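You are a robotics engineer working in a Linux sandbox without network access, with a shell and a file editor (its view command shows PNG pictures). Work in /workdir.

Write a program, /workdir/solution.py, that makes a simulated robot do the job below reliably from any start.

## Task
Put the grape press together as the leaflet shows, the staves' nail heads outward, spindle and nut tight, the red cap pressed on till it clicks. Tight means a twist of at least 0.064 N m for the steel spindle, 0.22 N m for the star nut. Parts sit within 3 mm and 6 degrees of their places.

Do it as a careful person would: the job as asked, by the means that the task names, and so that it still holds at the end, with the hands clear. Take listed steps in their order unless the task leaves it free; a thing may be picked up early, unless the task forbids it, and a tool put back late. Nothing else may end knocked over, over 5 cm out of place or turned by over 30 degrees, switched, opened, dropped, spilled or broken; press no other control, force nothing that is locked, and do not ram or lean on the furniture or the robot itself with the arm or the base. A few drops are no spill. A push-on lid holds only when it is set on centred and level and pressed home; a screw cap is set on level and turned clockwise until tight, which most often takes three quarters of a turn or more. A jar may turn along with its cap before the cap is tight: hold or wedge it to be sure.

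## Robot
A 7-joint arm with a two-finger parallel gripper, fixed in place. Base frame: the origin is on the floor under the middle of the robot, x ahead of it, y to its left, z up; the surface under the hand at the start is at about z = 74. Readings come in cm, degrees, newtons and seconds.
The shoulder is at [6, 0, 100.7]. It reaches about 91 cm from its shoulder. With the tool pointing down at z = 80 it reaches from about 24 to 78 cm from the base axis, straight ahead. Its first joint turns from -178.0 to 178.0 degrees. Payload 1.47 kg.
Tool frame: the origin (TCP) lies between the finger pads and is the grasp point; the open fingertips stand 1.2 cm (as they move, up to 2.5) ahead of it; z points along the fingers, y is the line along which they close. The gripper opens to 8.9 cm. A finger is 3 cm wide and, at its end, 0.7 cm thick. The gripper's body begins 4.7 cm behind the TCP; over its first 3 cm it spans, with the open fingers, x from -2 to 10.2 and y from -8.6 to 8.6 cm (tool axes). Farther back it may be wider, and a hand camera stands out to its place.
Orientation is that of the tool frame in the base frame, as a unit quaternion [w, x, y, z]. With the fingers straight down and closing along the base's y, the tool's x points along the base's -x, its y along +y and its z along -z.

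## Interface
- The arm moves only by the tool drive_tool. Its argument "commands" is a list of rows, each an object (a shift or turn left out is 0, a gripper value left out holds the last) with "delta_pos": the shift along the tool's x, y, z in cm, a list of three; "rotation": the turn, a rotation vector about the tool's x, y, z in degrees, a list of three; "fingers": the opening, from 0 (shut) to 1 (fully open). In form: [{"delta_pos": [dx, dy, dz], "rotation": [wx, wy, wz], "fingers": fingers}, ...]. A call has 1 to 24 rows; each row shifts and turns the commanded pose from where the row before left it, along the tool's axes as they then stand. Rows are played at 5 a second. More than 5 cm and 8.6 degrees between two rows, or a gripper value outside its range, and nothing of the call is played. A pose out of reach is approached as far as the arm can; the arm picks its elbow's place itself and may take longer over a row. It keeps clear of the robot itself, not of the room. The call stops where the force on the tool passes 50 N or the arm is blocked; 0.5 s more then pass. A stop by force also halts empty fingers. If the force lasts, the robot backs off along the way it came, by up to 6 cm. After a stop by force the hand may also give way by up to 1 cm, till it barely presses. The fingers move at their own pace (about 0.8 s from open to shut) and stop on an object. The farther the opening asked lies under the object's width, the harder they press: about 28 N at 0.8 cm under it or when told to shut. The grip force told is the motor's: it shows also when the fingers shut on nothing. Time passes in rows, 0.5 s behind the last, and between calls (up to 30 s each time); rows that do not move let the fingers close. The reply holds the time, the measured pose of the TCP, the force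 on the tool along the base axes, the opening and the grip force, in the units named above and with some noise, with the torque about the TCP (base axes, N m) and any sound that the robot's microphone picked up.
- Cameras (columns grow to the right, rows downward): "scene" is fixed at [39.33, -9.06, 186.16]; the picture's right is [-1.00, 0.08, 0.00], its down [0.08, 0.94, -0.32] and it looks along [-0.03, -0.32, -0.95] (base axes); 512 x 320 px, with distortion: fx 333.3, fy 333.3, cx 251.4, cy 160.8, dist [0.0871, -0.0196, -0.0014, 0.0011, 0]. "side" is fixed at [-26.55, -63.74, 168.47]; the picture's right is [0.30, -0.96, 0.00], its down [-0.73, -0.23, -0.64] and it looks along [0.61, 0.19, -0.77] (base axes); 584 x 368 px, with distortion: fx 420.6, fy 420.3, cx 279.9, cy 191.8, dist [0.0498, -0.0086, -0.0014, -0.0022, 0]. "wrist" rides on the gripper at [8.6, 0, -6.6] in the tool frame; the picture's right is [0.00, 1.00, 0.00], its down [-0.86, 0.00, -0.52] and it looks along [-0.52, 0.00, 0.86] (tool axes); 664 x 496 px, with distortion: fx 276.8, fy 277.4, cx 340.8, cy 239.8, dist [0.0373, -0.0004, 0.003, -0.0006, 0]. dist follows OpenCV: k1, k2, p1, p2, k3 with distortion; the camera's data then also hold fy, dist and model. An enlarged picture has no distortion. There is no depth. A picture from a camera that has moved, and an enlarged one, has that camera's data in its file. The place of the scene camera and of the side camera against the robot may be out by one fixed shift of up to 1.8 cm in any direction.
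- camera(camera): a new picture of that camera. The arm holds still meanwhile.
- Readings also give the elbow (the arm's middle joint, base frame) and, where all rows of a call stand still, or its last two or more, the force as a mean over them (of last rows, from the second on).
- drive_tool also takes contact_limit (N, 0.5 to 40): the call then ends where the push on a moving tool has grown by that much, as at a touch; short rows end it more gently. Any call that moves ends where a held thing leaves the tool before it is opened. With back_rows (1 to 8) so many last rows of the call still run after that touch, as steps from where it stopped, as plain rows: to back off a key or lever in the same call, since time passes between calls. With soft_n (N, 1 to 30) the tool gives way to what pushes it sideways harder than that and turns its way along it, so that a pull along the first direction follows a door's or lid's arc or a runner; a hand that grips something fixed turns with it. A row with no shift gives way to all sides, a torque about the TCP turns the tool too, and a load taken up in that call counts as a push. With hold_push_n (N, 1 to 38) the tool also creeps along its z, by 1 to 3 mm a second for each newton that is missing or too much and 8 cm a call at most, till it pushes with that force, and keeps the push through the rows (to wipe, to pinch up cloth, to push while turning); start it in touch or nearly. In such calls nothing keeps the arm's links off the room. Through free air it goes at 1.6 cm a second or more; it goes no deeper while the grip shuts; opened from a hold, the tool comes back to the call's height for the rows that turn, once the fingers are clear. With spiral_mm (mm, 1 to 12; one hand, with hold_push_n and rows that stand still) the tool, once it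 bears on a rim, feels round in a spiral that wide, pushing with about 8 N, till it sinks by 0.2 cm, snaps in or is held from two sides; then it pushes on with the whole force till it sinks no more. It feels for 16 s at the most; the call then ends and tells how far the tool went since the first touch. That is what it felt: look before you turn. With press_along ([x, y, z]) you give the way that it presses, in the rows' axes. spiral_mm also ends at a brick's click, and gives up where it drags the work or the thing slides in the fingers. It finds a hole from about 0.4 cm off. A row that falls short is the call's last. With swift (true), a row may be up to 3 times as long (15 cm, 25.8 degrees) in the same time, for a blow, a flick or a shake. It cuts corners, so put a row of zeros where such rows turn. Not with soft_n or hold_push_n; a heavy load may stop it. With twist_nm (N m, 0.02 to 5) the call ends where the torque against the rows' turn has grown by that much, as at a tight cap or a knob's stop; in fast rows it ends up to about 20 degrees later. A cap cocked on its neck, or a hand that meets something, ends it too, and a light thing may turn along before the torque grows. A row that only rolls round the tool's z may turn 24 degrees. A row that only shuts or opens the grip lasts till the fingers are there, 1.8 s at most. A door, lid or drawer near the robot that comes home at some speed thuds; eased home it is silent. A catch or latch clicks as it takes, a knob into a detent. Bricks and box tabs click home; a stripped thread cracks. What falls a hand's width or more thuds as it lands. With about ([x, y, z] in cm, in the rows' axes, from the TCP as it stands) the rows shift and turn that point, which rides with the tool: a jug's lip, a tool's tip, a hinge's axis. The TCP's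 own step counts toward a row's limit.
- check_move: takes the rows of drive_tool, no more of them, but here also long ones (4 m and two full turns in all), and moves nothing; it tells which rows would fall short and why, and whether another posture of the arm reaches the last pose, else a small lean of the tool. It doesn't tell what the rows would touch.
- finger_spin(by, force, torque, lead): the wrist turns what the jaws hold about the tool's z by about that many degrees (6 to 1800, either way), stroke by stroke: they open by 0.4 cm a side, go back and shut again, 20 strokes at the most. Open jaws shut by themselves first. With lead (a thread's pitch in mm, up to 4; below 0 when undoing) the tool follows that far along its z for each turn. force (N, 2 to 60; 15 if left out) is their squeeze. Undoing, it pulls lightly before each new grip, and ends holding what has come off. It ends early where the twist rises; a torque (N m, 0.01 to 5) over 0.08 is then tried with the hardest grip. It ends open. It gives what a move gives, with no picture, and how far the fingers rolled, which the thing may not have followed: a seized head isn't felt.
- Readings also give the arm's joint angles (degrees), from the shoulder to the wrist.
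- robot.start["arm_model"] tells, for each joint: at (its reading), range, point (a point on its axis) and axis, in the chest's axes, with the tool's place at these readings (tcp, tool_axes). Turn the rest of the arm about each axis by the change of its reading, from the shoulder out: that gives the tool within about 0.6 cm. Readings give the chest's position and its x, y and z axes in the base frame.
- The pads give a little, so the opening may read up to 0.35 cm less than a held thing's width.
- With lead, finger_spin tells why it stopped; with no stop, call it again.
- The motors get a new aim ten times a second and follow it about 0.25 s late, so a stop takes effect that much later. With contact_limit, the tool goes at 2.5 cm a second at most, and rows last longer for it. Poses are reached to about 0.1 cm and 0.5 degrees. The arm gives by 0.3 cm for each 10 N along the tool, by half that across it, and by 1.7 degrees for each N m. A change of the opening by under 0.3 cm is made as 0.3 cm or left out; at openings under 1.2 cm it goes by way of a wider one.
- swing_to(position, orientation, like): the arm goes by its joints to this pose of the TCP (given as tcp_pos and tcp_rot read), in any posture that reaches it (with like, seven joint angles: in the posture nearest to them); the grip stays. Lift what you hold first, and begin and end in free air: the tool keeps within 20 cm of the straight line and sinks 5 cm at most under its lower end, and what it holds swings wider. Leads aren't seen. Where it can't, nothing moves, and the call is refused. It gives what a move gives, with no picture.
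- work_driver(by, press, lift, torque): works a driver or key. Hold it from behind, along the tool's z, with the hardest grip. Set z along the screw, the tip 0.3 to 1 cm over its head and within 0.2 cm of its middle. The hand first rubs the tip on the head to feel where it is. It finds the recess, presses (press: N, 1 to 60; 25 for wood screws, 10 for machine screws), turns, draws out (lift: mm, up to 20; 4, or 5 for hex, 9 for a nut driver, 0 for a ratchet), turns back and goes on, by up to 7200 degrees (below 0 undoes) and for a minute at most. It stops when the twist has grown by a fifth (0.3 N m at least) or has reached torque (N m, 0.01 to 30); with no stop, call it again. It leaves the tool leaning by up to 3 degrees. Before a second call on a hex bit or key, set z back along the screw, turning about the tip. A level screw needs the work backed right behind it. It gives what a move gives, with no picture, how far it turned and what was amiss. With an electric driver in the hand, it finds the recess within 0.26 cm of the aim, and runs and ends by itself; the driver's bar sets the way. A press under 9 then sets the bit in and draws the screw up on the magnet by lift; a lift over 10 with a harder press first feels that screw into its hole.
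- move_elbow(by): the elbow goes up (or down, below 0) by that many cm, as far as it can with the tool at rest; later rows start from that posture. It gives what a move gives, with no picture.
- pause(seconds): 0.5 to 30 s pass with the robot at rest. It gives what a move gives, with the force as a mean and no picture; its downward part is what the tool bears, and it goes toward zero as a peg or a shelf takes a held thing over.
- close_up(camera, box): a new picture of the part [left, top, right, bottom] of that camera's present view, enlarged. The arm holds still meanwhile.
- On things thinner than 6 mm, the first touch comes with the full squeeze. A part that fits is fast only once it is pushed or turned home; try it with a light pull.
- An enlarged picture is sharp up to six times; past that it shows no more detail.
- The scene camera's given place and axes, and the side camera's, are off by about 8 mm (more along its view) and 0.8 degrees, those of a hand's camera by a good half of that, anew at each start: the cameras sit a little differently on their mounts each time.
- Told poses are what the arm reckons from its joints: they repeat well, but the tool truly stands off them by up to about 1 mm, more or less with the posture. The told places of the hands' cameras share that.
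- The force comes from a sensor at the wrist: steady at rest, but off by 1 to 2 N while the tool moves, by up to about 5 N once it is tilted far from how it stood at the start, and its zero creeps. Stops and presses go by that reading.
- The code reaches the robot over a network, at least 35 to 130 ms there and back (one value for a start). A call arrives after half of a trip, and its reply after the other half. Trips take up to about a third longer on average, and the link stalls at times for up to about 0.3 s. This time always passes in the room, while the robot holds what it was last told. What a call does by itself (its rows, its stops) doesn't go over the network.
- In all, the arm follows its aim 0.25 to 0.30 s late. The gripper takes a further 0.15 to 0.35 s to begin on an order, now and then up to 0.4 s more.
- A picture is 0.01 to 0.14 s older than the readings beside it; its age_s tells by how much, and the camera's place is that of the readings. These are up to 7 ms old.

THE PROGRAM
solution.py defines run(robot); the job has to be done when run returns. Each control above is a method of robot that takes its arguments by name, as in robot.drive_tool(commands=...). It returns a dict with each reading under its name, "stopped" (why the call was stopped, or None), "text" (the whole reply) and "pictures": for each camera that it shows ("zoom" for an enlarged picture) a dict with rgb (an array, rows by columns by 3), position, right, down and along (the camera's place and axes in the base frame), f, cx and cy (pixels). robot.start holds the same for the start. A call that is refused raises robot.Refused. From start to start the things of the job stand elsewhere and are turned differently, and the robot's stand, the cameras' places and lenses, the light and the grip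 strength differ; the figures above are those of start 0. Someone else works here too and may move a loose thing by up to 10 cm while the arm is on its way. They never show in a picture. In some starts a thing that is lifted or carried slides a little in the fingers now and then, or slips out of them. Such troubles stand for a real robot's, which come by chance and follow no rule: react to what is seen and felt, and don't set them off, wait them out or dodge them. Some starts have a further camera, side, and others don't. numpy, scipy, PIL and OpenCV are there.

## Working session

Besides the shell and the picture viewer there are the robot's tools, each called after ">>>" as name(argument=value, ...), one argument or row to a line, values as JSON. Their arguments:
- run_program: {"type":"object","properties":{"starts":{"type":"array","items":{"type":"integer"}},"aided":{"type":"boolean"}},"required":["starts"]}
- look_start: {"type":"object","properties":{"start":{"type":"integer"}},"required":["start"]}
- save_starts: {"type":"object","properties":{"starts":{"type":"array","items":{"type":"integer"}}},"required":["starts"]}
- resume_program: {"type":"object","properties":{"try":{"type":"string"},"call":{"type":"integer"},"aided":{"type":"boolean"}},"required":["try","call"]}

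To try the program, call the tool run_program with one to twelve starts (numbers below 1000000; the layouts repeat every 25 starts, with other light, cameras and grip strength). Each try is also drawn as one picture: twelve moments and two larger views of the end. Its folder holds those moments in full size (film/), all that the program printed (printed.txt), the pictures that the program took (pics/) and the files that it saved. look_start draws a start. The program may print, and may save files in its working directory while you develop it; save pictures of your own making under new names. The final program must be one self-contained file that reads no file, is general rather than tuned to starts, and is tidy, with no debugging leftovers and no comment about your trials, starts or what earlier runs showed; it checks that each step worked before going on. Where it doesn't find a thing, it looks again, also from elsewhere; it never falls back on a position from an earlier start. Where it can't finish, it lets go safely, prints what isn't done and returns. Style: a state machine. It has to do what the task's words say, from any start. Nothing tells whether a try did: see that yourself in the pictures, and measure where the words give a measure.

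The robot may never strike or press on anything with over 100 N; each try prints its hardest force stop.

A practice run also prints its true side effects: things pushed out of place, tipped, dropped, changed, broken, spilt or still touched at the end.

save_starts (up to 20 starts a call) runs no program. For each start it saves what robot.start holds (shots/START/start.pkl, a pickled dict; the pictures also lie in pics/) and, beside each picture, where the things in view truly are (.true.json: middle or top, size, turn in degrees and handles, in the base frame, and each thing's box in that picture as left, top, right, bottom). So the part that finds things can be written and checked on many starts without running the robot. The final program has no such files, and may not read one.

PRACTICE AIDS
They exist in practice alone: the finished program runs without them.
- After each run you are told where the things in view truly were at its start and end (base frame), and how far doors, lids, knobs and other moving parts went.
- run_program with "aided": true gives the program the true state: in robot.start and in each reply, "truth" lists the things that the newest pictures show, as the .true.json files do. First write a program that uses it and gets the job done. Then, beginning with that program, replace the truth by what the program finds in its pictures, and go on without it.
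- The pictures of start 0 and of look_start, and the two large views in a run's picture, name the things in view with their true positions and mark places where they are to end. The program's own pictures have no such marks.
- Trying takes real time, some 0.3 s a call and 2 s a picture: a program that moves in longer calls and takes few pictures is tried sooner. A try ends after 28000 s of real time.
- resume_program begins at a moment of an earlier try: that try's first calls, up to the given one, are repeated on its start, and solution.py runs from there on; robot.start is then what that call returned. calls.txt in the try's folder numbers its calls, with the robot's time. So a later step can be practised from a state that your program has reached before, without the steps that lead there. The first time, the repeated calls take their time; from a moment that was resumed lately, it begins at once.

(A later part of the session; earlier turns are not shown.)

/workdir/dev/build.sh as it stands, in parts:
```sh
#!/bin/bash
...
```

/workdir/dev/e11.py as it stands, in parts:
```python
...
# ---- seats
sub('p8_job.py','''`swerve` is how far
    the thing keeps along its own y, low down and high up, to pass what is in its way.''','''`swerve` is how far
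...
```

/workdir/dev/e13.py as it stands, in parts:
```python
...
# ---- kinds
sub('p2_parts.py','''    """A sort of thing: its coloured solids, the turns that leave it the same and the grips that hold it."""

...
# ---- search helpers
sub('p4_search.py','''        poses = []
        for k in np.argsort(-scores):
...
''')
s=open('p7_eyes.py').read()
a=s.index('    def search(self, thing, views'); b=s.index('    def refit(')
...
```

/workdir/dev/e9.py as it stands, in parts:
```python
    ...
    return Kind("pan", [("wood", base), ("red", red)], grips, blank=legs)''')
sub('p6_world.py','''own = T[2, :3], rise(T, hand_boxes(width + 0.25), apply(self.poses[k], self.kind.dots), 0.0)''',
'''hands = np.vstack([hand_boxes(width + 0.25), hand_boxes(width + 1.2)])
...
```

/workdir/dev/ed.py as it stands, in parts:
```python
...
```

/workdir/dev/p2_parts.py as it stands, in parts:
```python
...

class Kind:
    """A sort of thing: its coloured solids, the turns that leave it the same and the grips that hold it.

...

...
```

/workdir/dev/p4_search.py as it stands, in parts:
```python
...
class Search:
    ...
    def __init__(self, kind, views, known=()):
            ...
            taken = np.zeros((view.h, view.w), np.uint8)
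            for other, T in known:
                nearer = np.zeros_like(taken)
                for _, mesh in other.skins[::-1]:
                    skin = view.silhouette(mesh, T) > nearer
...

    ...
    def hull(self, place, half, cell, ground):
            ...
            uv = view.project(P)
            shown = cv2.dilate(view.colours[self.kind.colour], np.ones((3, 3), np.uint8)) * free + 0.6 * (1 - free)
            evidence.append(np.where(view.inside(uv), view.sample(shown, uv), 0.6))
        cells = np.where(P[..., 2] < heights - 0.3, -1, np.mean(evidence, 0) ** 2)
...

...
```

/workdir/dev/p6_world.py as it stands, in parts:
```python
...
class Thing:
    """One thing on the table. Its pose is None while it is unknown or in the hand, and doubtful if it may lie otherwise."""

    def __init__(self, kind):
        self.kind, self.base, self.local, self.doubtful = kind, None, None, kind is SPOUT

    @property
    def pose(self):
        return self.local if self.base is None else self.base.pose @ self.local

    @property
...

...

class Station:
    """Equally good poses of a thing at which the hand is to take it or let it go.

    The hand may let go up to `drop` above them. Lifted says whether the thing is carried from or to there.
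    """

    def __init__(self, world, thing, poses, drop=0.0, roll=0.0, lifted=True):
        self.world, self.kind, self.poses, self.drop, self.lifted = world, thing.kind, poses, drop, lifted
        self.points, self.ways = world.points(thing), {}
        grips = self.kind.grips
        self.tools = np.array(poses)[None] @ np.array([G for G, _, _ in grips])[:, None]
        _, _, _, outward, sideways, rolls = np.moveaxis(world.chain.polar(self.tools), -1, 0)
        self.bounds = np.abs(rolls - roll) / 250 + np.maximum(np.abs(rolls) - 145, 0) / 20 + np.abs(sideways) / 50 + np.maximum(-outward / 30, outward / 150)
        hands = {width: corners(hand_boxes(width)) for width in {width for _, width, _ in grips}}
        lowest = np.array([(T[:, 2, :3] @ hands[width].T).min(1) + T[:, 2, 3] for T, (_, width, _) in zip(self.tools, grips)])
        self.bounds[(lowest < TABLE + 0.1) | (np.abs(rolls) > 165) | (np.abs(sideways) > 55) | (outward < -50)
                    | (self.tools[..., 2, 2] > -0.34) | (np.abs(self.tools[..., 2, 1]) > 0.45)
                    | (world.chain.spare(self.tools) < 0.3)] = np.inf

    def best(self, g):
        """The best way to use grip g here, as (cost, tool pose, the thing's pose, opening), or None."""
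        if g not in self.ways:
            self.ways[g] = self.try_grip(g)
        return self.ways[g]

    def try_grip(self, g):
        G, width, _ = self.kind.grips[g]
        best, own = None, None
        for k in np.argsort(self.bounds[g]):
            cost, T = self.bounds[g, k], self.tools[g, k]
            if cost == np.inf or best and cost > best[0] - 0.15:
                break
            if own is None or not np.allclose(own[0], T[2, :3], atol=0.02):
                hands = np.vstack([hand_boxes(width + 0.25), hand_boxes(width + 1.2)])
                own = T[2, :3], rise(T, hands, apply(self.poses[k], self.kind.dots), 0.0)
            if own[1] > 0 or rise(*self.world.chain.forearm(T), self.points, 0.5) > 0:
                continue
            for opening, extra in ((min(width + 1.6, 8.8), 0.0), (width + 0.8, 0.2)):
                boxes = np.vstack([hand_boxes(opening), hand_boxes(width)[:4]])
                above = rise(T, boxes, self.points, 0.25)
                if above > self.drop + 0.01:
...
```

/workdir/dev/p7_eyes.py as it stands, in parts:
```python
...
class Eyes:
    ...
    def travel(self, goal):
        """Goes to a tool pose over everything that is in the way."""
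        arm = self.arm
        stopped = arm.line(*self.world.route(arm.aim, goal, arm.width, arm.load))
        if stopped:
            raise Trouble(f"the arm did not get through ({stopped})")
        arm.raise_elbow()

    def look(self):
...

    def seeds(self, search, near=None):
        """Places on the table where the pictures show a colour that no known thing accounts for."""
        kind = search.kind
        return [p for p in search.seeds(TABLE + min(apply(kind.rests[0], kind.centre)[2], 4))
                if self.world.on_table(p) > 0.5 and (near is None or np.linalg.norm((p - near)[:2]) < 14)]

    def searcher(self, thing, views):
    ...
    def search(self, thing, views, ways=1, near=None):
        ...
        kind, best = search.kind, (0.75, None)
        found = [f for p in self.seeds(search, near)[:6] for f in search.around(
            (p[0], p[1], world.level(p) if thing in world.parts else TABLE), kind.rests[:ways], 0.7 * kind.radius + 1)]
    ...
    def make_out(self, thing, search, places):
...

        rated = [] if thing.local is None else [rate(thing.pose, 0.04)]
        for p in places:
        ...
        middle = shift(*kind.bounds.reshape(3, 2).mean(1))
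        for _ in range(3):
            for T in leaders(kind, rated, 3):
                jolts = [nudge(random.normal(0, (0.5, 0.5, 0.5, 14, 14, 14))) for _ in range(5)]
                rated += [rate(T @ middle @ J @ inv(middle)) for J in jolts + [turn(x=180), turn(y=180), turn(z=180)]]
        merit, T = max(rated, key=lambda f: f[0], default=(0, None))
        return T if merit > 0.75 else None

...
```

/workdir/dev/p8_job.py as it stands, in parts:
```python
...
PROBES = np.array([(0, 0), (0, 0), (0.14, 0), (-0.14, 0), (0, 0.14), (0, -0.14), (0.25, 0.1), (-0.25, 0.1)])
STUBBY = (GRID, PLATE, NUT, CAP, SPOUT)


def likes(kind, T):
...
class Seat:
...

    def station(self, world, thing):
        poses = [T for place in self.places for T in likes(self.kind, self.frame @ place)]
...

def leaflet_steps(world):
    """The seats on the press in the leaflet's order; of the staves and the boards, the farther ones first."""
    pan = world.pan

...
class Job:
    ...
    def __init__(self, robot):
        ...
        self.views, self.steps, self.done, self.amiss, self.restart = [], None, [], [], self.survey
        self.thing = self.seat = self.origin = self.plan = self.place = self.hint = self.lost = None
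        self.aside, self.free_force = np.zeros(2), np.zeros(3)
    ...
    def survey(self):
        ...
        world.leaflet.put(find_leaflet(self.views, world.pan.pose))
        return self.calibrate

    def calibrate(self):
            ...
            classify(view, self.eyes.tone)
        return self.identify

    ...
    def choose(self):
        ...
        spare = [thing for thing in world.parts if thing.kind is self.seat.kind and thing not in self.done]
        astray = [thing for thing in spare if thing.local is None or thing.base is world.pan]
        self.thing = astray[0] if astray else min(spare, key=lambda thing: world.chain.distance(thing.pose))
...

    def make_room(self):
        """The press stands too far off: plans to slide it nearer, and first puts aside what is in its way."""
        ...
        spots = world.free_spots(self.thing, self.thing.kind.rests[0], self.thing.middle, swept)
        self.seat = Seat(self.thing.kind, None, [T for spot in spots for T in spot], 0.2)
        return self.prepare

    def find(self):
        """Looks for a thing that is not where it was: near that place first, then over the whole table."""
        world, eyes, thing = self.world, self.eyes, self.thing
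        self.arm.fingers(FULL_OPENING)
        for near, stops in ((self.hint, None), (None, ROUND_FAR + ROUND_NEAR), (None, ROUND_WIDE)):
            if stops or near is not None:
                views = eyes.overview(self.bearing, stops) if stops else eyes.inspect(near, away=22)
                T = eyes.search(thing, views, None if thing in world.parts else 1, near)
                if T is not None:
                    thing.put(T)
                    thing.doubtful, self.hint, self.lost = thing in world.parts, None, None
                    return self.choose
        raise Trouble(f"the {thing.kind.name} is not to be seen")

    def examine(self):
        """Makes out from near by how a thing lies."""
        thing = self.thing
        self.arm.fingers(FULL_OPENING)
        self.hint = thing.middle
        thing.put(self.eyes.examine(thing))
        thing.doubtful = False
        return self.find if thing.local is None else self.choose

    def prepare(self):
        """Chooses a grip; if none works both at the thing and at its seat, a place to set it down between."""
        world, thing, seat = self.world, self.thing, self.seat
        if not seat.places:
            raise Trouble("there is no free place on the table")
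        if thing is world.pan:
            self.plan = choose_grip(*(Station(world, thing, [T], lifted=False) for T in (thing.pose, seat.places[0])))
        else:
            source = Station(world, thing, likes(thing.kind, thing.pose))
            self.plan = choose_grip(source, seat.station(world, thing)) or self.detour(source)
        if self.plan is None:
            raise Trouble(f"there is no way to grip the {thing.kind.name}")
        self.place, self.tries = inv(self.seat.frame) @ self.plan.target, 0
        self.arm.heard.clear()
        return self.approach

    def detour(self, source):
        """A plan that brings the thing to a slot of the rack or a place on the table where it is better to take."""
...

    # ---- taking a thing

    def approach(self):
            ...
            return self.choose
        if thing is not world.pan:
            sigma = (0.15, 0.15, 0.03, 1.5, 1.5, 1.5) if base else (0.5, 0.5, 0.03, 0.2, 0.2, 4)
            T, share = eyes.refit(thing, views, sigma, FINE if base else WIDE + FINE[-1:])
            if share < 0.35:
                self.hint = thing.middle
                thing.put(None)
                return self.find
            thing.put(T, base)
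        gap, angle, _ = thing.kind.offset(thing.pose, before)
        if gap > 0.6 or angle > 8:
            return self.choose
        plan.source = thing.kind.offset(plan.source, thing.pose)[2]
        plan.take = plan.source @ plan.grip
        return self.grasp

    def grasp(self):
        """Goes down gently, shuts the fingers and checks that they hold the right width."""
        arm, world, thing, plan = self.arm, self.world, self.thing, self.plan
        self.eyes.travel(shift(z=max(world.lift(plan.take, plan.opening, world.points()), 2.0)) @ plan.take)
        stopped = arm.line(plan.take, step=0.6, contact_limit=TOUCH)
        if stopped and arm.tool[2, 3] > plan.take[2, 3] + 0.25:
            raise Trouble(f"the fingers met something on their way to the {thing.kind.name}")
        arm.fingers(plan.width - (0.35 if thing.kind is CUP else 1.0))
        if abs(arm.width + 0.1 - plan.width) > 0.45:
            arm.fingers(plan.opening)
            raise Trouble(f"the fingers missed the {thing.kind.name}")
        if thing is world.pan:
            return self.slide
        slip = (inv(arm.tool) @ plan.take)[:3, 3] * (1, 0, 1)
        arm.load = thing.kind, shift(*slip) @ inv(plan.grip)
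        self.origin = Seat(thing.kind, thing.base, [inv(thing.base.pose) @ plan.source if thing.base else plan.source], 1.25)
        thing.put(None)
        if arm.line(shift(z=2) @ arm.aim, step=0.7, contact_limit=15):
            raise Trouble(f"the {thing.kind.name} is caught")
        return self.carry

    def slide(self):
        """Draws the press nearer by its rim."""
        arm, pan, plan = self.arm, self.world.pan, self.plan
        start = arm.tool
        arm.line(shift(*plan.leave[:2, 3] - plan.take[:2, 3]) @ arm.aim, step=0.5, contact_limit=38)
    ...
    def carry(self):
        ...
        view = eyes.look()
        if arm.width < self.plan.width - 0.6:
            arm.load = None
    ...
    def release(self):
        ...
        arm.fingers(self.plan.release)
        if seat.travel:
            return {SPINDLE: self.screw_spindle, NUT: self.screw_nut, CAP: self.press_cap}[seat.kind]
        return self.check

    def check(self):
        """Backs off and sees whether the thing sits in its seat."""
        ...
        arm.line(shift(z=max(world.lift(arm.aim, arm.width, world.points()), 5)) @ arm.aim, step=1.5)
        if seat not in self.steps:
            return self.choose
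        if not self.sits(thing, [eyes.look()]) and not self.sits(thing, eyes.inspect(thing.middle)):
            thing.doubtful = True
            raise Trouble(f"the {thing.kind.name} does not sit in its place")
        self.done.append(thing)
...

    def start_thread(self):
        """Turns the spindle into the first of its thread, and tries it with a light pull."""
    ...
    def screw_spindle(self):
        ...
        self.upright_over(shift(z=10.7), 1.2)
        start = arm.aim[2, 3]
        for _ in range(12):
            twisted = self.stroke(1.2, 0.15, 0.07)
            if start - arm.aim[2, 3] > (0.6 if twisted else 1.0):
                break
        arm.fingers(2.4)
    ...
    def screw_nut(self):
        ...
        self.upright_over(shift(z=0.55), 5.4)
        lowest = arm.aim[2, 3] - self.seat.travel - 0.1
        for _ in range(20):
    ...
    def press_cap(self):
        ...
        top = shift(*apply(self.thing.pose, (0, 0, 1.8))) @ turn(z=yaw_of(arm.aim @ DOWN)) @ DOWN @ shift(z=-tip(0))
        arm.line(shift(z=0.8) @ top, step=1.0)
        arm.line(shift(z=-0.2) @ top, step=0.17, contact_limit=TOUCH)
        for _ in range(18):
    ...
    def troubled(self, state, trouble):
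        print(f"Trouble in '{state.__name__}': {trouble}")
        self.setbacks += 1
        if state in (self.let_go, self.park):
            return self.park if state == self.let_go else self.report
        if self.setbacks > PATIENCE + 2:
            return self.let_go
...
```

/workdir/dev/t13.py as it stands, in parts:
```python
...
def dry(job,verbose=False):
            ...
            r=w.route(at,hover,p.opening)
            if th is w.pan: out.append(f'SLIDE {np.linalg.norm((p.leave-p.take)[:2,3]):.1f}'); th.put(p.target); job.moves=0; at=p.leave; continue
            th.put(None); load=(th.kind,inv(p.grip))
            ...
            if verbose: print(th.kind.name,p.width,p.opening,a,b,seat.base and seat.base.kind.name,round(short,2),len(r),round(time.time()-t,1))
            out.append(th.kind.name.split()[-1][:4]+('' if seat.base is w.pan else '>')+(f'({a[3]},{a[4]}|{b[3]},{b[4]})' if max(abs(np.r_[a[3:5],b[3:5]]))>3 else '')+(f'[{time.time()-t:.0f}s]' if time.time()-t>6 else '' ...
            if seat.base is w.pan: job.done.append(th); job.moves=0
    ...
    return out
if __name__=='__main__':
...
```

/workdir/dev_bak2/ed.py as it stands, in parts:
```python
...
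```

View /workdir/tmp/m.png

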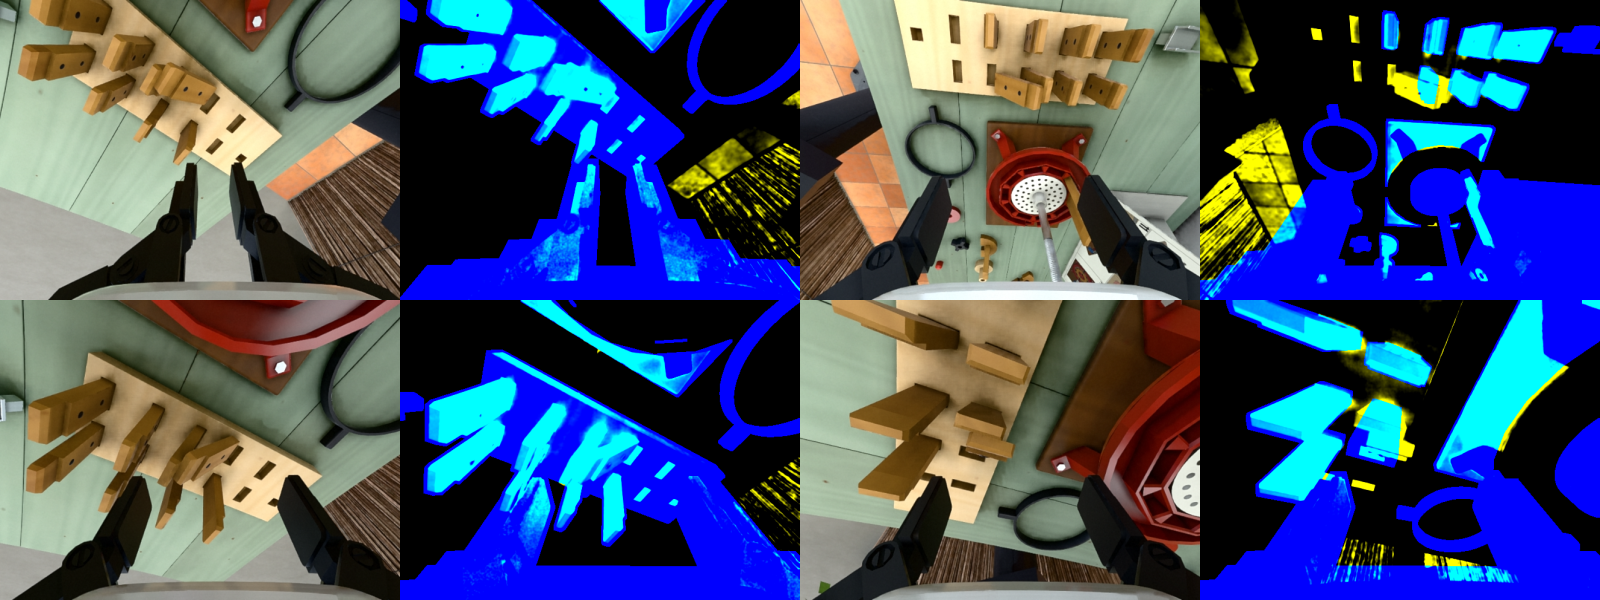

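```bash
cd /workdir/dev && cat > e14.py <<'EOF'
from ed import sub
sub('p4_search.py','''            for other, T in known:
                nearer = np.zeros_like(taken)
''','''            for other, T in sorted(known, key=lambda entry: entry[0] in (PAN, RACK)):
                nearer = taken.copy()
''')
sub('p4_search.py','''            shown = cv2.dilate(view.colours[self.kind.colour], np.ones((3, 3), np.uint8)) * free + 0.6 * (1 - free)
''','''            colour = cv2.dilate(view.colours[self.kind.colour], np.ones((3, 3), np.uint8))
            shown = colour * free + (0.5 + 0.3 * colour) * (1 - free)
''')
sub('p4_search.py','view.sample(shown, uv), 0.6))','view.sample(shown, uv), 0.5))')
EOF
python e14.py; python t26.py
```

```text
[22, 23] [[ 62. -23.  78.]
 [ 66. -25.  78.]
 [ 61. -14.  78.]
 [ 57. -12.  78.]]
12.285628080368042
   1.24 [ 62.198 -23.96   79.716] [ 0.001  0.568 -0.823]
   1.02 [ 62.396 -24.154  80.037] [-0.006  0.655  0.756]
   1.00 [ 62.204 -23.858  79.841] [-0.029 -0.66  -0.751]
   0.95 [ 62.495 -24.229  80.264] [ 0.001 -0.607  0.795]
[24, 25] [[ 61. -23.  78.]
 [ 61. -14.  78.]
 [ 58. -18.  78.]
 [ 57. -12.  78.]]
11.535576581954956
   1.09 [ 62.419 -24.204  80.191] [0.014 0.653 0.758]
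   1.03 [ 62.355 -24.134  80.056] [-0.008  0.596 -0.803]
   1.02 [ 62.317 -24.129  79.776] [ 0.014 -0.616 -0.787]
   0.97 [ 62.509 -24.286  80.42 ] [-0.004 -0.598  0.801]
[26, 27, 28] [[ 62. -23.  78.]
 [ 64. -27.  78.]
 [ 61. -14.  78.]
 [ 58. -12.  78.]
 [ 58. -18.  78.]]
17.766414642333984
   1.15 [ 62.277 -23.955  79.775] [ 0.     0.571 -0.821]
   0.95 [ 62.427 -24.09   80.052] [0.004 0.574 0.819]
   0.93 [ 62.39  -24.075  80.065] [ 0.004 -0.575  0.818]
   0.81 [ 62.339 -24.107  79.745] [ 0.025 -0.614 -0.789]
[29, 30] [[ 61. -23.  78.]
 [ 61. -14.  78.]
 [ 58. -18.  78.]
 [ 57. -12.  78.]]
11.739206314086914
   1.20 [ 62.23  -23.985  79.781] [-0.005  0.569 -0.822]
   1.04 [ 62.446 -24.194  80.217] [0.004 0.654 0.756]
   1.02 [ 62.216 -23.972  79.821] [ 0.005 -0.569 -0.822]
   0.97 [ 62.547 -24.287  80.475] [-0.004 -0.598  0.801]
```

```bash
cd /workdir/dev && cat > e15.py <<'EOF'
from ed import sub
# ---- parts
sub('p2_parts.py','''class Kind:
''','''def loosened(grips):
    """The grips turned askew: good enough to move a thing to a better place, though it may turn in the fingers."""
    return [(G @ shift(z=tip(width) - 0.5) @ skew @ shift(z=0.5 - tip(wide)), wide, cost + abs(a) / 20)
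            for G, width, cost in grips[::3] for a in (-28, -15, 15, 28)
            for skew, span in ((turn(z=a), 3.0), (turn(x=a), 1.6))
            for wide in [(width + span * np.sin(np.radians(abs(a)))) / np.cos(np.radians(a))] if wide < 8]


class Kind:
''')
# ---- world
sub('p6_world.py','''    """One thing on the table. Its pose is None while it is unknown or in the hand, and doubtful if it may lie otherwise."""

    def __init__(self, kind):
        self.kind, self.base, self.local, self.doubtful = kind, None, None, kind is SPOUT
''','''    """One thing on the table. Its pose is None while it is unknown or in the hand, and doubtful if it may lie otherwise.

    `barren` lists the places where a close look did not show it, and `failures` counts the steps that went wrong with it.
    """

    def __init__(self, kind):
        self.kind, self.base, self.local, self.doubtful = kind, None, None, kind is SPOUT
        self.barren, self.failures = [], 0
''')
s=open('p6_world.py').read()
a=s.index('class Station:')
s=s[:a]+'''class Station:
    """Equally good poses of a thing at which the hand is to take it or let it go, with one of the grips.

    The hand may let go up to `drop` above them, and is best rolled by about `roll`.
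    """

    def __init__(self, world, thing, poses, grips, drop=0.0, roll=0.0):
        self.world, self.kind, self.poses, self.grips, self.drop = world, thing.kind, poses, grips, drop
        self.points, self.ways = world.points(thing), {}
        self.tools = np.array(poses)[None] @ np.array([G for G, _, _ in grips])[:, None]
        _, _, _, outward, sideways, rolls = np.moveaxis(world.chain.polar(self.tools), -1, 0)
        slant = np.abs(self.tools[..., 2, 1])
        self.bounds = (np.abs(rolls - roll) / 250 + np.maximum(np.abs(rolls) - 145, 0) / 20 + np.abs(sideways) / 50
                       + np.maximum(-outward / 30, outward / 150) + 2 * slant)
        hands = {width: corners(hand_boxes(width)) for width in {width for _, width, _ in grips}}
        lowest = np.array([(T[:, 2, :3] @ hands[width].T).min(1) + T[:, 2, 3] for T, (_, width, _) in zip(self.tools, grips)])
        self.bounds[(lowest < TABLE + 0.1) | (np.abs(rolls) > 165) | (np.abs(sideways) > 55) | (outward < -50)
                    | (self.tools[..., 2, 2] > -0.34) | (slant > 0.65) | (world.chain.spare(self.tools) < 0.3)] = np.inf

    def best(self, g):
        """The best way to use grip g here, as (cost, tool pose, the thing's pose, opening), or None."""
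        if g not in self.ways:
            self.ways[g] = self.try_grip(g)
        return self.ways[g]

    def try_grip(self, g):
        G, width, _ = self.grips[g]
        world, best, fits = self.world, None, {}
        Q, shut = apply(inv(G), self.kind.dots)[:, None], np.vstack([hand_boxes(width + 0.25), hand_boxes(width + 1.2)])
        if ((Q > shut[:, ::2]) & (Q < shut[:, 1::2])).all(2).any():
            return None
        for k in np.argsort(self.bounds[g]):
            cost, T = self.bounds[g, k], self.tools[g, k]
            if cost == np.inf or best and cost > best[0] - 0.15:
                break
            for opening, extra in ((min(width + 1.6, 8.8), 0.0), (min(width + 0.8, 8.8), 0.2), (min(width + 2.6, 8.8), 0.5)):
                boxes, attitude = np.vstack([hand_boxes(opening), hand_boxes(width)[:4]]), (opening, *T[2, :3].round(2))
                if attitude not in fits:
                    fits[attitude] = rise(T, hand_boxes(opening - 0.5), apply(self.poses[k], self.kind.dots), 0.0) == 0
                if best and cost + extra > best[0] or not fits[attitude] or apply(T, corners(boxes))[:, 2].min() < TABLE + 0.1:
                    continue
                above = rise(T, boxes, self.points, 0.25)
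                if above > self.drop + 0.01 or rise(*world.chain.forearm(T), self.points, 0.5) > 0:
                    continue
                lift = world.lift(T, opening, self.points, None if self.kind is PAN else (self.kind, inv(G)))
                spare = world.chain.spare(shift(z=lift) @ T)
                tight = rise(T, boxes, self.points, 0.8) > above + 0.7
                total = cost + extra + 0.5 * above + 0.6 * tight + 0.25 * max(2.5 - spare, 0)
                if spare > 0.1 and (best is None or total < best[0]):
                    best = total, T, self.poses[k], opening
        return best


class Plan:
    """A grip with the tool's poses and openings for taking a thing and for letting it go."""

    def __init__(self, grip, loose, take, leave):
        self.grip, self.width, _ = grip
        _, self.take, self.source, self.opening = take
        _, self.leave, self.target, self.release = leave
        self.loose, self.least = loose, 0.35 if loose else self.width - 0.55


def choose_grip(source, target):
    """The easiest grip that works at both stations, or None."""
    grips = source.grips
    own = np.array([cost for _, _, cost in grips])
    bounds = own + source.bounds.min(1) + target.bounds.min(1)
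    found = []
    for g in np.argsort(bounds):
        if bounds[g] == np.inf or len(found) >= 12 or found and bounds[g] > min(f[0] for f in found) - 0.2:
            break
        if source.ways.get(g, True) and target.ways.get(g, True):
            take, leave = source.best(g), target.best(g)
            if take and leave:
                found.append((own[g] + take[0] + leave[0], Plan(grips[g], grips is not source.kind.grips, take, leave)))
    for _, plan in sorted(found, key=lambda f: f[0]):
        if source.world.chain.solve([plan.take, plan.leave])[1].all():
            return plan
    return None
'''
open('p6_world.py','w').write(s)
# ---- eyes
sub('p7_eyes.py','''    def seeds(self, search, near=None):
        """Places on the table where the pictures show a colour that no known thing accounts for."""
        kind = search.kind
        return [p for p in search.seeds(TABLE + min(apply(kind.rests[0], kind.centre)[2], 4))
                if self.world.on_table(p) > 0.5 and (near is None or np.linalg.norm((p - near)[:2]) < 14)]
''','''    def seeds(self, thing, search, near=None):
        """Places on the table where the pictures show a thing's colour and no known thing accounts for it."""
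        kind = search.kind
        return [p for p in search.seeds(TABLE + min(apply(kind.rests[0], kind.centre)[2], 4))
                if self.world.on_table(p) > 0.5 and (near is None or np.linalg.norm((p - near)[:2]) < 14)
                and all(np.linalg.norm((p - q)[:2]) > 3 for q in thing.barren)]
''')
sub('p7_eyes.py','for p in self.seeds(search, near)[:6]','for p in self.seeds(thing, search, near)[:6]')
sub('p7_eyes.py','''        for _ in range(3):
            for T in leaders(kind, rated, 3):
                jolts = [nudge(random.normal(0, (0.5, 0.5, 0.5, 14, 14, 14))) for _ in range(5)]
''','''        for size in (1.0, 1.0, 0.6, 0.4):
            for T in leaders(kind, rated, 3):
                jolts = [nudge(size * random.normal(0, (0.5, 0.5, 0.5, 14, 14, 14))) for _ in range(5)]
''')
sub('p7_eyes.py','return T if merit > 0.75 else None','return T if merit > 0.85 else None')
# ---- job
s=open('p8_job.py').read()
def cut(a,b,new):
    global s
    i=s.index(a); j=s.index(b,i); s=s[:i]+new+s[j:]
cut('    def station(self, world, thing):','\n\ndef leaflet_steps','''    def station(self, world, thing, grips):
        poses = [T for place in self.places for T in likes(self.kind, self.frame @ place)]
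        return Station(world, thing, poses, grips, self.drop, self.roll)

    def holds(self, thing):
        """Whether a thing is in this seat, or on its thread."""
        _, angle, goal = self.kind.offset(thing.pose, self.frame @ self.places[0])
        x, y, z = thing.middle - apply(goal, self.kind.centre)
        return np.hypot(x, y) < 0.3 and -self.travel - 0.5 < z < 0.3 and (tilt_of(thing.pose) if self.travel else angle) < 5


def on_table(kind, places):
    """A seat on the bare table, where the first touch is the end of the way."""
    return Seat(kind, None, places, 0.5, play=2.0)
''')
cut('        astray = [thing for thing in spare','    def make_room','''        self.thing = thing = min(spare, key=self.turn_of)
        if thing.local is None:
            return self.find
        return self.examine if thing.doubtful else self.resume if self.seat.holds(thing) else self.prepare

    def turn_of(self, thing):
        """Orders like parts: one that lies on the press, then those that gave least trouble, strays first."""
        world = self.world
        if thing.local is None:
            return 1, thing.failures, 0, 0
        on_press = np.linalg.norm((thing.middle - world.pan.pose[:3, 3])[:2]) < 9
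        return not on_press, thing.failures, thing.base is not None, world.chain.distance(thing.pose)

    def resume(self):
        """Goes on with a thing that is already in its seat."""
        seat, thing = self.seat, self.thing
        goal = seat.frame @ seat.places[0]
        self.place = seat.places[0] @ turn(z=yaw_of(inv(goal) @ thing.pose) if thing.kind is NUT else 0)
        thing.put(shift(z=min(thing.pose[2, 3] - goal[2, 3], 0) * bool(seat.travel)) @ seat.frame @ self.place, seat.base)
        return self.fasten if seat.travel else self.check

''')
s=s.replace('self.seat = Seat(self.thing.kind, None, [T for spot in spots for T in spot], 0.2)','self.seat = on_table(self.thing.kind, [T for spot in spots for T in spot])')
cut('    def find(self):','    # ---- taking a thing','''    def find(self):
        """Looks for a thing that is not where it was: near that place first, then over the whole table."""
        world, eyes, thing = self.world, self.eyes, self.thing
        self.arm.fingers(FULL_OPENING)
        for near, stops in ((self.hint, None), (None, ROUND_FAR + ROUND_NEAR), (None, ROUND_WIDE)):
            if stops or near is not None:
                views = eyes.overview(self.bearing, stops) if stops else eyes.inspect(near, away=22)
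                T = eyes.search(thing, views, None if thing in world.parts else 1, near)
                if T is None and thing in world.parts:
                    search = eyes.searcher(thing, views)
                    T = eyes.make_out(thing, search, eyes.seeds(thing, search, near)[:3])
                if T is not None:
                    thing.put(T)
                    thing.doubtful, self.hint, self.lost = thing in world.parts, None, None
                    return self.choose
        thing.barren = []
        raise Trouble(f"the {thing.kind.name} is not to be seen")

    def examine(self):
        """Makes out from near by how a thing lies."""
        eyes, thing, place = self.eyes, self.thing, self.thing.middle
        self.arm.fingers(FULL_OPENING)
        views = eyes.inspect(place, np.array([-80, 0, 80]) + (0, 35, -35)[self.setbacks % 3], 11)
        thing.put(eyes.make_out(thing, eyes.searcher(thing, views), [place]))
        thing.doubtful, self.examined = False, thing
        if thing.local is None:
            self.hint, thing.barren = place, thing.barren + [place] * (self.hint is None)
        return self.choose

    def prepare(self):
        """Chooses a grip; if none works both at the thing and at its seat, a place to set it down between."""
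        world, thing, seat = self.world, self.thing, self.seat
        grips = thing.kind.grips
        if not seat.places:
            raise Trouble("there is no free place on the table")
        source = Station(world, thing, likes(thing.kind, thing.pose), grips)
        self.plan = choose_grip(source, seat.station(world, thing, grips))
        if self.plan is None and thing is not world.pan:
            self.plan = self.detour(source)
        if self.plan is None and thing.kind in ANGULAR:
            self.plan = self.detour(Station(world, thing, [thing.pose], loosened(grips)))
        if self.plan is None:
            raise Trouble(f"there is no way to grip the {thing.kind.name}")
        self.place, self.tries = inv(self.seat.frame) @ self.plan.target, 0
        self.arm.heard.clear()
        return self.approach

    def stopovers(self, exact):
        """Seats in which the thing could wait; a slot of the rack or the stand only if it is held exactly."""
        world, thing, kind = self.world, self.thing, self.thing.kind
        if kind is STAVE and exact:
            P = world.points(thing, world.rack)[:, :2]
            free = [S for S in SLOTS if np.linalg.norm(P - (world.rack.pose @ S)[:2, 3], axis=1).min() > 2]
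            for S in sorted(free, key=lambda S: world.chain.distance(world.rack.pose @ S)):
                yield Seat(kind, world.rack, [S, S @ turn(z=180)], 1.25)
        if kind is SPINDLE and exact:
            yield Seat(kind, world.stand, [shift(z=0.8)], 3.75)
        for rest in kind.rests[kind in (STAVE, SPINDLE):]:
            for spot in world.free_spots(thing, rest, thing.middle)[:2]:
                yield on_table(kind, spot)

    def detour(self, source):
        """A plan that brings the thing to where it can be taken on to its seat, or else as near upright as it can."""
        world, thing, kind = self.world, self.thing, self.thing.kind
        final, options = self.seat.station(world, thing, kind.grips), []
        for stop in self.stopovers(source.grips is kind.grips):
            plan = choose_grip(source, stop.station(world, thing, source.grips))
            if plan:
                options.append((round(tilt_of(plan.target) / 10), len(options), stop, plan))
                stop.places = [T for T in stop.places
                               if choose_grip(Station(world, thing, likes(kind, stop.frame @ T), kind.grips), final)]
                plan = stop.places and choose_grip(source, stop.station(world, thing, source.grips))
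            if plan:
                self.seat = stop
                return plan
        _, _, self.seat, plan = min(options, default=(0, 0, self.seat, None))
        return plan

''')
cut('        if thing is not world.pan:\n            sigma','    def slide','''        if thing is not world.pan:
            sure = base or thing is self.examined
            sigma = (0.15, 0.15, 0.03, 1.5, 1.5, 1.5) if sure else (0.5, 0.5, 0.03, 0.2, 0.2, 4)
            T, share = eyes.refit(thing, views, sigma, FINE if sure else WIDE + FINE[-1:])
            if share < (0.6 if base is world.rack else 0.35):
                self.hint, thing.doubtful = thing.middle, True
                if base is not world.rack:
                    thing.put(None)
                return self.choose
            thing.put(T, base)
        gap, angle, _ = thing.kind.offset(thing.pose, before)
        if gap > 0.6 or angle > 8:
            return self.choose
        plan.source = thing.kind.offset(plan.source, thing.pose)[2]
        plan.take = plan.source @ plan.grip
        return self.grasp

    def grasp(self):
        """Goes down gently, shuts the fingers and checks that they hold the right width."""
        arm, world, thing, plan = self.arm, self.world, self.thing, self.plan
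        self.eyes.travel(shift(z=max(world.lift(plan.take, plan.opening, world.points()), 2.0)) @ plan.take)
        stopped = arm.line(plan.take, step=0.6, contact_limit=TOUCH)
        if stopped and arm.tool[2, 3] > plan.take[2, 3] + 0.25:
            raise Trouble(f"the fingers met something on their way to the {thing.kind.name}")
        arm.fingers(0 if plan.loose else plan.width - (0.35 if thing.kind is CUP else 1.0))
        if not plan.least < arm.width < plan.width + 0.35:
            arm.fingers(plan.opening)
            raise Trouble(f"the fingers missed the {thing.kind.name}")
        if thing is world.pan:
            return self.slide
        slip = (inv(arm.tool) @ plan.take)[:3, 3] * (1, 0, 1)
        arm.load = thing.kind, shift(*slip) @ inv(plan.grip)
        self.origin = Seat(thing.kind, thing.base, [inv(thing.base.pose) @ plan.source if thing.base else plan.source], 1.25)
        thing.put(None)
        self.examined = None
        if arm.line(shift(z=2) @ arm.aim, step=0.7, contact_limit=15):
            raise Trouble(f"the {thing.kind.name} is caught")
        return self.carry

''')
s=s.replace('if arm.width < self.plan.width - 0.6:','if arm.width < self.plan.least:')
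cut('        if seat.travel:\n            return {SPINDLE','    def check','''        return self.fasten if seat.travel else self.check

''')
s=s.replace('''        if seat not in self.steps:
            return self.choose
''','''        if seat not in self.steps:
            thing.doubtful = True
            return self.choose
''').replace('''            thing.doubtful = True
            raise Trouble(f"the {thing.kind.name} does not sit''','''            raise Trouble(f"the {thing.kind.name} does not sit''')
s=s.replace('''    def start_thread(self):''','''    def fasten(self):
        return {SPINDLE: self.screw_spindle, NUT: self.screw_nut, CAP: self.press_cap}[self.seat.kind]

    def way_left(self):
        """How much farther the thing has to go down until it is fast."""
        return (self.thing.pose - self.seat.frame @ self.place)[2, 3] + self.seat.travel

    def start_thread(self):''')
s=s.replace('''        start = arm.aim[2, 3]
        for _ in range(12):
            twisted = self.stroke(1.2, 0.15, 0.07)
            if start - arm.aim[2, 3] > (0.6 if twisted else 1.0):
''','''        home = arm.aim[2, 3] - self.way_left()
        for _ in range(12):
            twisted = self.stroke(1.2, 0.15, 0.07)
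            if arm.aim[2, 3] < home + (0.3 if twisted else -0.1):
''').replace('lowest = arm.aim[2, 3] - self.seat.travel - 0.1','lowest = arm.aim[2, 3] - self.way_left() - 0.1')
s=s.replace('''        arm.line(shift(z=0.8) @ top, step=1.0)
''','''        self.eyes.travel(shift(z=1.5) @ top)
''')
s=s.replace('''        self.setbacks += 1
        if state in (self.let_go''','''        self.setbacks += 1
        if self.thing in self.world.parts and self.thing not in self.done:
            self.thing.doubtful, self.thing.failures = True, self.thing.failures + 1
        if state in (self.let_go''')
s=s.replace('''        arm = self.arm
        arm.line(shift(z=3) @ arm.tool, step=1.0)
        if arm.load:
''','''        arm = self.arm
        if not arm.load and arm.reply["grip_force"] > 3:
            arm.fingers(arm.width + 1.2)
        arm.line(shift(z=3) @ arm.tool, step=1.0)
        if arm.load:
''')
s=s.replace('STUBBY = (GRID, PLATE, NUT, CAP, SPOUT)\n','STUBBY = (GRID, PLATE, NUT, CAP, SPOUT)\nANGULAR = (STAVE, BOARD, NUT, SPOUT)\n')
s=s.replace('self.place = self.hint = self.lost = None','self.place = self.hint = self.lost = self.examined = None')
open('p8_job.py','w').write(s)
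EOF
python e15.py && ./build.sh && grep -n "self.hint" p8_job.py
```

```text
2063 ../solution.py
82:        self.thing = self.seat = self.origin = self.plan = self.place = self.hint = self.lost = self.examined = None
155:            self.thing, self.hint = self.lost, self.lost.middle
218:        for near, stops in ((self.hint, None), (None, ROUND_FAR + ROUND_NEAR), (None, ROUND_WIDE)):
227:                    thing.doubtful, self.hint, self.lost = thing in world.parts, None, None
240:            self.hint, thing.barren = place, thing.barren + [place] * (self.hint is None)
309:                self.hint, thing.doubtful = thing.middle, True
590:        self.hint = arm.tool[:3, 3] * (1, 1, 0) + (0, 0, TABLE)
595:            if np.linalg.norm((thing.middle - self.hint)[:2]) < 9 and self.sits(thing, self.eyes.inspect(thing.middle)):
```

```bash
cd /workdir/dev && cat > e16.py <<'EOF'
from ed import sub
sub('p6_world.py','''    `barren` lists the places where a close look did not show it, and `failures` counts the steps that went wrong with it.
''','''    `hint` is where it was lost, `barren` lists the places where a close look did not show it,
    and `failures` counts the steps that went wrong with it.
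''')
sub('p6_world.py','self.barren, self.failures = [], 0','self.hint, self.barren, self.failures = None, [], 0')
sub('p8_job.py','self.place = self.hint = self.lost','self.place = self.lost')
sub('p8_job.py','self.thing, self.hint = self.lost, self.lost.middle','self.thing, self.lost.hint = self.lost, self.lost.middle')
sub('p8_job.py','((self.hint, None)','((thing.hint, None)')
sub('p8_job.py','thing.doubtful, self.hint, self.lost = thing in world.parts, None, None','thing.doubtful, self.lost = thing in world.parts, None')
sub('p8_job.py','self.hint, thing.barren = place, thing.barren + [place] * (self.hint is None)','thing.hint, thing.barren = place, thing.barren + [place]')
sub('p8_job.py','self.hint, thing.doubtful = thing.middle, True','thing.hint, thing.doubtful = thing.middle, True')
sub('p8_job.py','self.hint = arm.tool[:3, 3] * (1, 1, 0) + (0, 0, TABLE)','thing.hint, thing.barren = arm.tool[:3, 3] * (1, 1, 0) + (0, 0, TABLE), []')
sub('p8_job.py','(thing.middle - self.hint)','(thing.middle - thing.hint)')
sub('p7_eyes.py','[rate(thing.pose, 0.04)]','[rate(thing.pose, 0.12 if thing.base else 0.0)]')
EOF
python e16.py && cat > t28.py <<'EOF'
from dv import *
import time
RUNS={s:(f'023_start{s}' if s!=4 else '022_start4') for s in range(12)}
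def fresh(s):
    M=metas(RUNS[s]); n=min(k for k in M if M[k]['state'] not in('survey','calibrate','identify'))
    job=job_of(RUNS[s],M[n]); job.restart=job.choose; w=job.world
    if s==3: w.parts[4].put(next(m['things'][8][0] for m in M.values() if m['things'][8][0] is not None))
    if s in (2,6,11):
        ns=[n for n in M if M[n]['state']=='examine' and M[n]['thing']==13][-3:]; j=job_of(RUNS[s],M[ns[-1]]); th=j.world.parts[9]
        w.parts[9].put(j.eyes.make_out(th,j.eyes.searcher(th,[view_of(M[n]) for n in ns]),[th.middle]))
    return job
def dry(job,upto=99,verbose=False):
    w=job.world; c=w.chain; at=c.from_polar(job.bearing,40,112,31); out=[]
    while len(job.done)<min(upto,len(job.steps)):
        t=time.time()
        for p in w.parts: p.doubtful=False
        try:
            st=job.choose()
            while st.__name__ not in('approach','find','let_go'): st=st()
            if st.__name__!='approach': out.append(st.__name__.upper()+' '+job.thing.kind.name); break
            p,th,seat=job.plan,job.thing,job.seat
            hover=w.hover(p.take,p.opening); w.route(hover,shift(z=max(w.lift(p.take,p.opening,w.points()),2))@p.take,p.opening)
            r=w.route(at,hover,p.opening)
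            if th is w.pan: out.append(f'SLIDE {np.linalg.norm((p.leave-p.take)[:2,3]):.1f}'); th.put(p.target); job.moves=0; at=p.leave; continue
            th.put(None); load=(th.kind,inv(p.grip))
            r=w.route(shift(z=2)@p.take,shift(z=max(w.lift(p.leave,p.width,w.points(),load),seat.mouth+2))@p.leave,p.width,load)
            th.put(shift(z=-seat.travel)@p.target,seat.base); at=shift(z=6)@p.leave
            a,b=c.polar(p.take).round().astype(int),c.polar(p.leave).round().astype(int)
            out.append(th.kind.name.split()[-1][:4]+('' if seat.base is w.pan else '>'+(seat.base.kind.name if seat.base else '%d'%tilt_of(p.target)))+('~' if p.loose else '')+(f'(w{p.width:.1f} {a[3]},{a[4]}|{b[3]},{b[4]})' if verbose or max(abs(np.r_[a[3:5],b[3:5]]))>3 else '')+(f'[{time.time()-t:.0f}s]' if time.time()-t>6 else ''))
            if seat.base is w.pan: job.done.append(th); job.moves=0
            if job.moves>5: out.append('LOOP'); break
        except Trouble as e: out.append(f'TROUBLE {e} [{time.time()-t:.0f}s]'); break
    return out
if __name__=='__main__':
  for n in map(int,sys.argv[1:]):
    t=time.time(); job=fresh(n); print(n,round(float(job.world.chain.distance(job.world.pan.pose)),1),' '.join(dry(job)).replace('stav stav stav stav stav','5st'),round(time.time()-t),flush=True)
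EOF
(python t28.py 0 1 2 3 4 5 > /tmp/a.txt 2>&1 &  python t28.py 6 7 8 9 10 11 > /tmp/b.txt 2>&1; wait; cat /tmp/a.txt /tmp/b.txt)
```

```text
0 63.1 spin grid(w2.2 36,-1|36,-3)[8s] stav stav(w0.8 5,9|5,-9) stav(w0.8 -4,-9|6,8) 5st stav(w0.8 3,9|-6,8) stav(w0.8 12,28|2,30) hoop boar(w4.0 9,5|10,-1) boar>0(w4.0 30,0|26,-14) boar plat nut cap cup spou>22(w2.5 35,-13|30,22)[7s] spou(w2.5 -11,-7|2,-10) 32
1 69.5 hoop>0 plat>0 nut>0 SLIDE 8.8 spin grid(w2.2 36,3|36,-4) 5st stav stav stav(w0.8 2,10|7,7) stav>rack(w2.8 20,-2|20,-2) stav stav>rack(w2.8 20,-3|20,-2) stav hoop boar boar>0(w1.4 38,13|39,10) boar plat nut cap cup spou>22(w2.5 7,-2|6,4)[8s] spou(w2.5 -11,-7|1,-10) 35
2 62.7 spin grid(w2.2 36,-6|36,5)[14s] stav stav(w0.8 4,9|4,-9) stav stav(w0.8 4,9|8,-6) 5st stav hoop boar boar>0(w1.4 19,-7|20,-2) boar plat nut cap cup spou>67(w5.6 22,9|46,-10) spou>22(w5.6 66,-14|7,-22)[6s] spou(w2.5 7,-22|0,0) 52
3 61.3 spin grid(w2.2 36,6|35,6)[12s] 5st stav stav stav(w0.8 6,8|8,6) stav(w0.8 6,8|-5,9) stav(w0.8 18,24|6,29) hoop boar boar>0(w1.4 19,6|20,-3) boar plat nut cap cup spou(w2.5 16,-17|0,0) 29
4 53.1 spin grid(w2.2 36,-6|36,3)[13s] 5st stav stav stav(w0.8 5,9|8,5) stav(w0.8 11,28|-12,28) stav(w0.8 13,27|9,29) hoop boar boar plat nut cap cup spou>22(w2.5 5,-5|7,0)[20s] spou(w2.5 -13,-1|0,-10) 48
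5 64.6 hoop>0 plat>0 SLIDE 3.7 spin grid(w2.2 35,-10|35,-6)[14s] 5st stav stav stav(w0.8 4,9|8,6) stav(w0.8 11,28|-15,26) stav(w0.8 16,37|7,39) hoop boar boar plat nut cap cup spou>22[11s] spou(w2.5 -11,-6|1,-10) 44
6 56.1 spin grid(w2.2 36,-5|36,-2)[11s] 5st 5st hoop boar boar plat nut cap cup spou>67(w5.6 5,2|3,0) spou>67 spou>67 spou>67 spou>67 spou>67 LOOP 55
7 54.8 spin grid(w2.2 35,6|36,-3)[12s] 5st 5st hoop(w1.0 10,1|2,10) boar>0 boar boar plat nut cap cup spou(w2.5 -18,-14|0,0) 29
8 63.0 spin grid(w2.2 36,-2|36,-4)[8s] stav stav(w0.8 6,8|4,-9) stav(w0.8 -5,-9|6,8) stav(w0.8 5,8|9,-5) 5st stav hoop boar boar plat nut cap cup spou(w2.5 -9,9|1,-10) 23
9 59.4 spin grid(w2.2 28,-23|36,4)[16s] 5st stav stav stav(w0.8 6,8|8,6) stav(w0.8 10,17|-8,18) stav(w0.8 17,25|8,29) hoop boar boar(w4.0 3,10|-10,2) plat nut cap cup spou(w2.5 -16,-17|0,0) 28
10 67.6 hoop>0 cap>0 SLIDE 6.7 spin grid(w2.2 36,-1|36,-6)[13s] 5st stav stav(w0.8 5,9|-9,4) stav(w0.8 5,9|7,7) stav(w0.8 13,27|-15,26) stav(w0.8 19,35|7,39) hoop boar boar plat nut cap cup spou(w2.5 8,-21|0,0) 29
11 60.3 spin grid(w2.2 36,-4|35,-6)[13s] 5st stav stav stav stav>rack(w2.8 10,-1|10,-1) stav stav>rack(w2.8 10,-1|10,-1) stav hoop boar boar(w4.0 27,-13|29,6) plat nut cap cup(w5.5 10,-1|8,-6) spou(w2.5 12,-3|0,0) 44
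```

```bash
cd /workdir/dev && cat > t29.py <<'EOF'
from t28 import *
job=fresh(6); w=job.world; th=w.parts[9]
spot=w.free_spots(th,SPOUT.rests[0],th.middle)[0][0][:2,3]; print(spot)
def tab(rest):
    st=Station(w,th,[flat(*spot,74,a)@rest for a in range(0,360,30)],SPOUT.grips); o={}
    for g,(G,wd,c) in enumerate(SPOUT.grips):
        if wd==5.6 and G[0,1]>0 and st.best(g):
            o.setdefault(int(round(np.degrees(np.arctan2(G[1,2],-G[2,2])))),[]).append(g)
    return o
for r in SPOUT.rests:
    print(-r[2,:3],{k:len(v) for k,v in sorted(tab(r).items())})
EOF
python t29.py
```

```text
[36.727 42.   ]
[ 0.386 -0.    -0.922] {-10: 1, 0: 3, 10: 1}
[-0.    -0.922 -0.387] {-110: 2, -100: 6, -90: 8, -80: 9, -70: 9, -60: 9, -50: 8, -40: 7, -30: 5, -20: 4, -10: 4, 0: 3}
[-0.     0.922 -0.387] {30: 5, 40: 7, 50: 8, 60: 9, 70: 9, 80: 9, 90: 8, 100: 6, 110: 5, 120: 4, 130: 3}
[-0.  1. -0.] {50: 4, 60: 6, 70: 8, 80: 9, 90: 9, 100: 9, 110: 8, 120: 6, 130: 4, 140: 4, 150: 3, 160: 3}
[-0. -1. -0.] {-130: 4, -120: 6, -110: 8, -100: 9, -90: 9, -80: 9, -70: 8, -60: 6, -50: 4, -40: 4, -30: 3, -20: 3}
[-0. -0.  1.] {-170: 8, -160: 6, -150: 4, -140: 3, -130: 3, -120: 3, 140: 3, 150: 4, 160: 6, 170: 8, 180: 9}
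```

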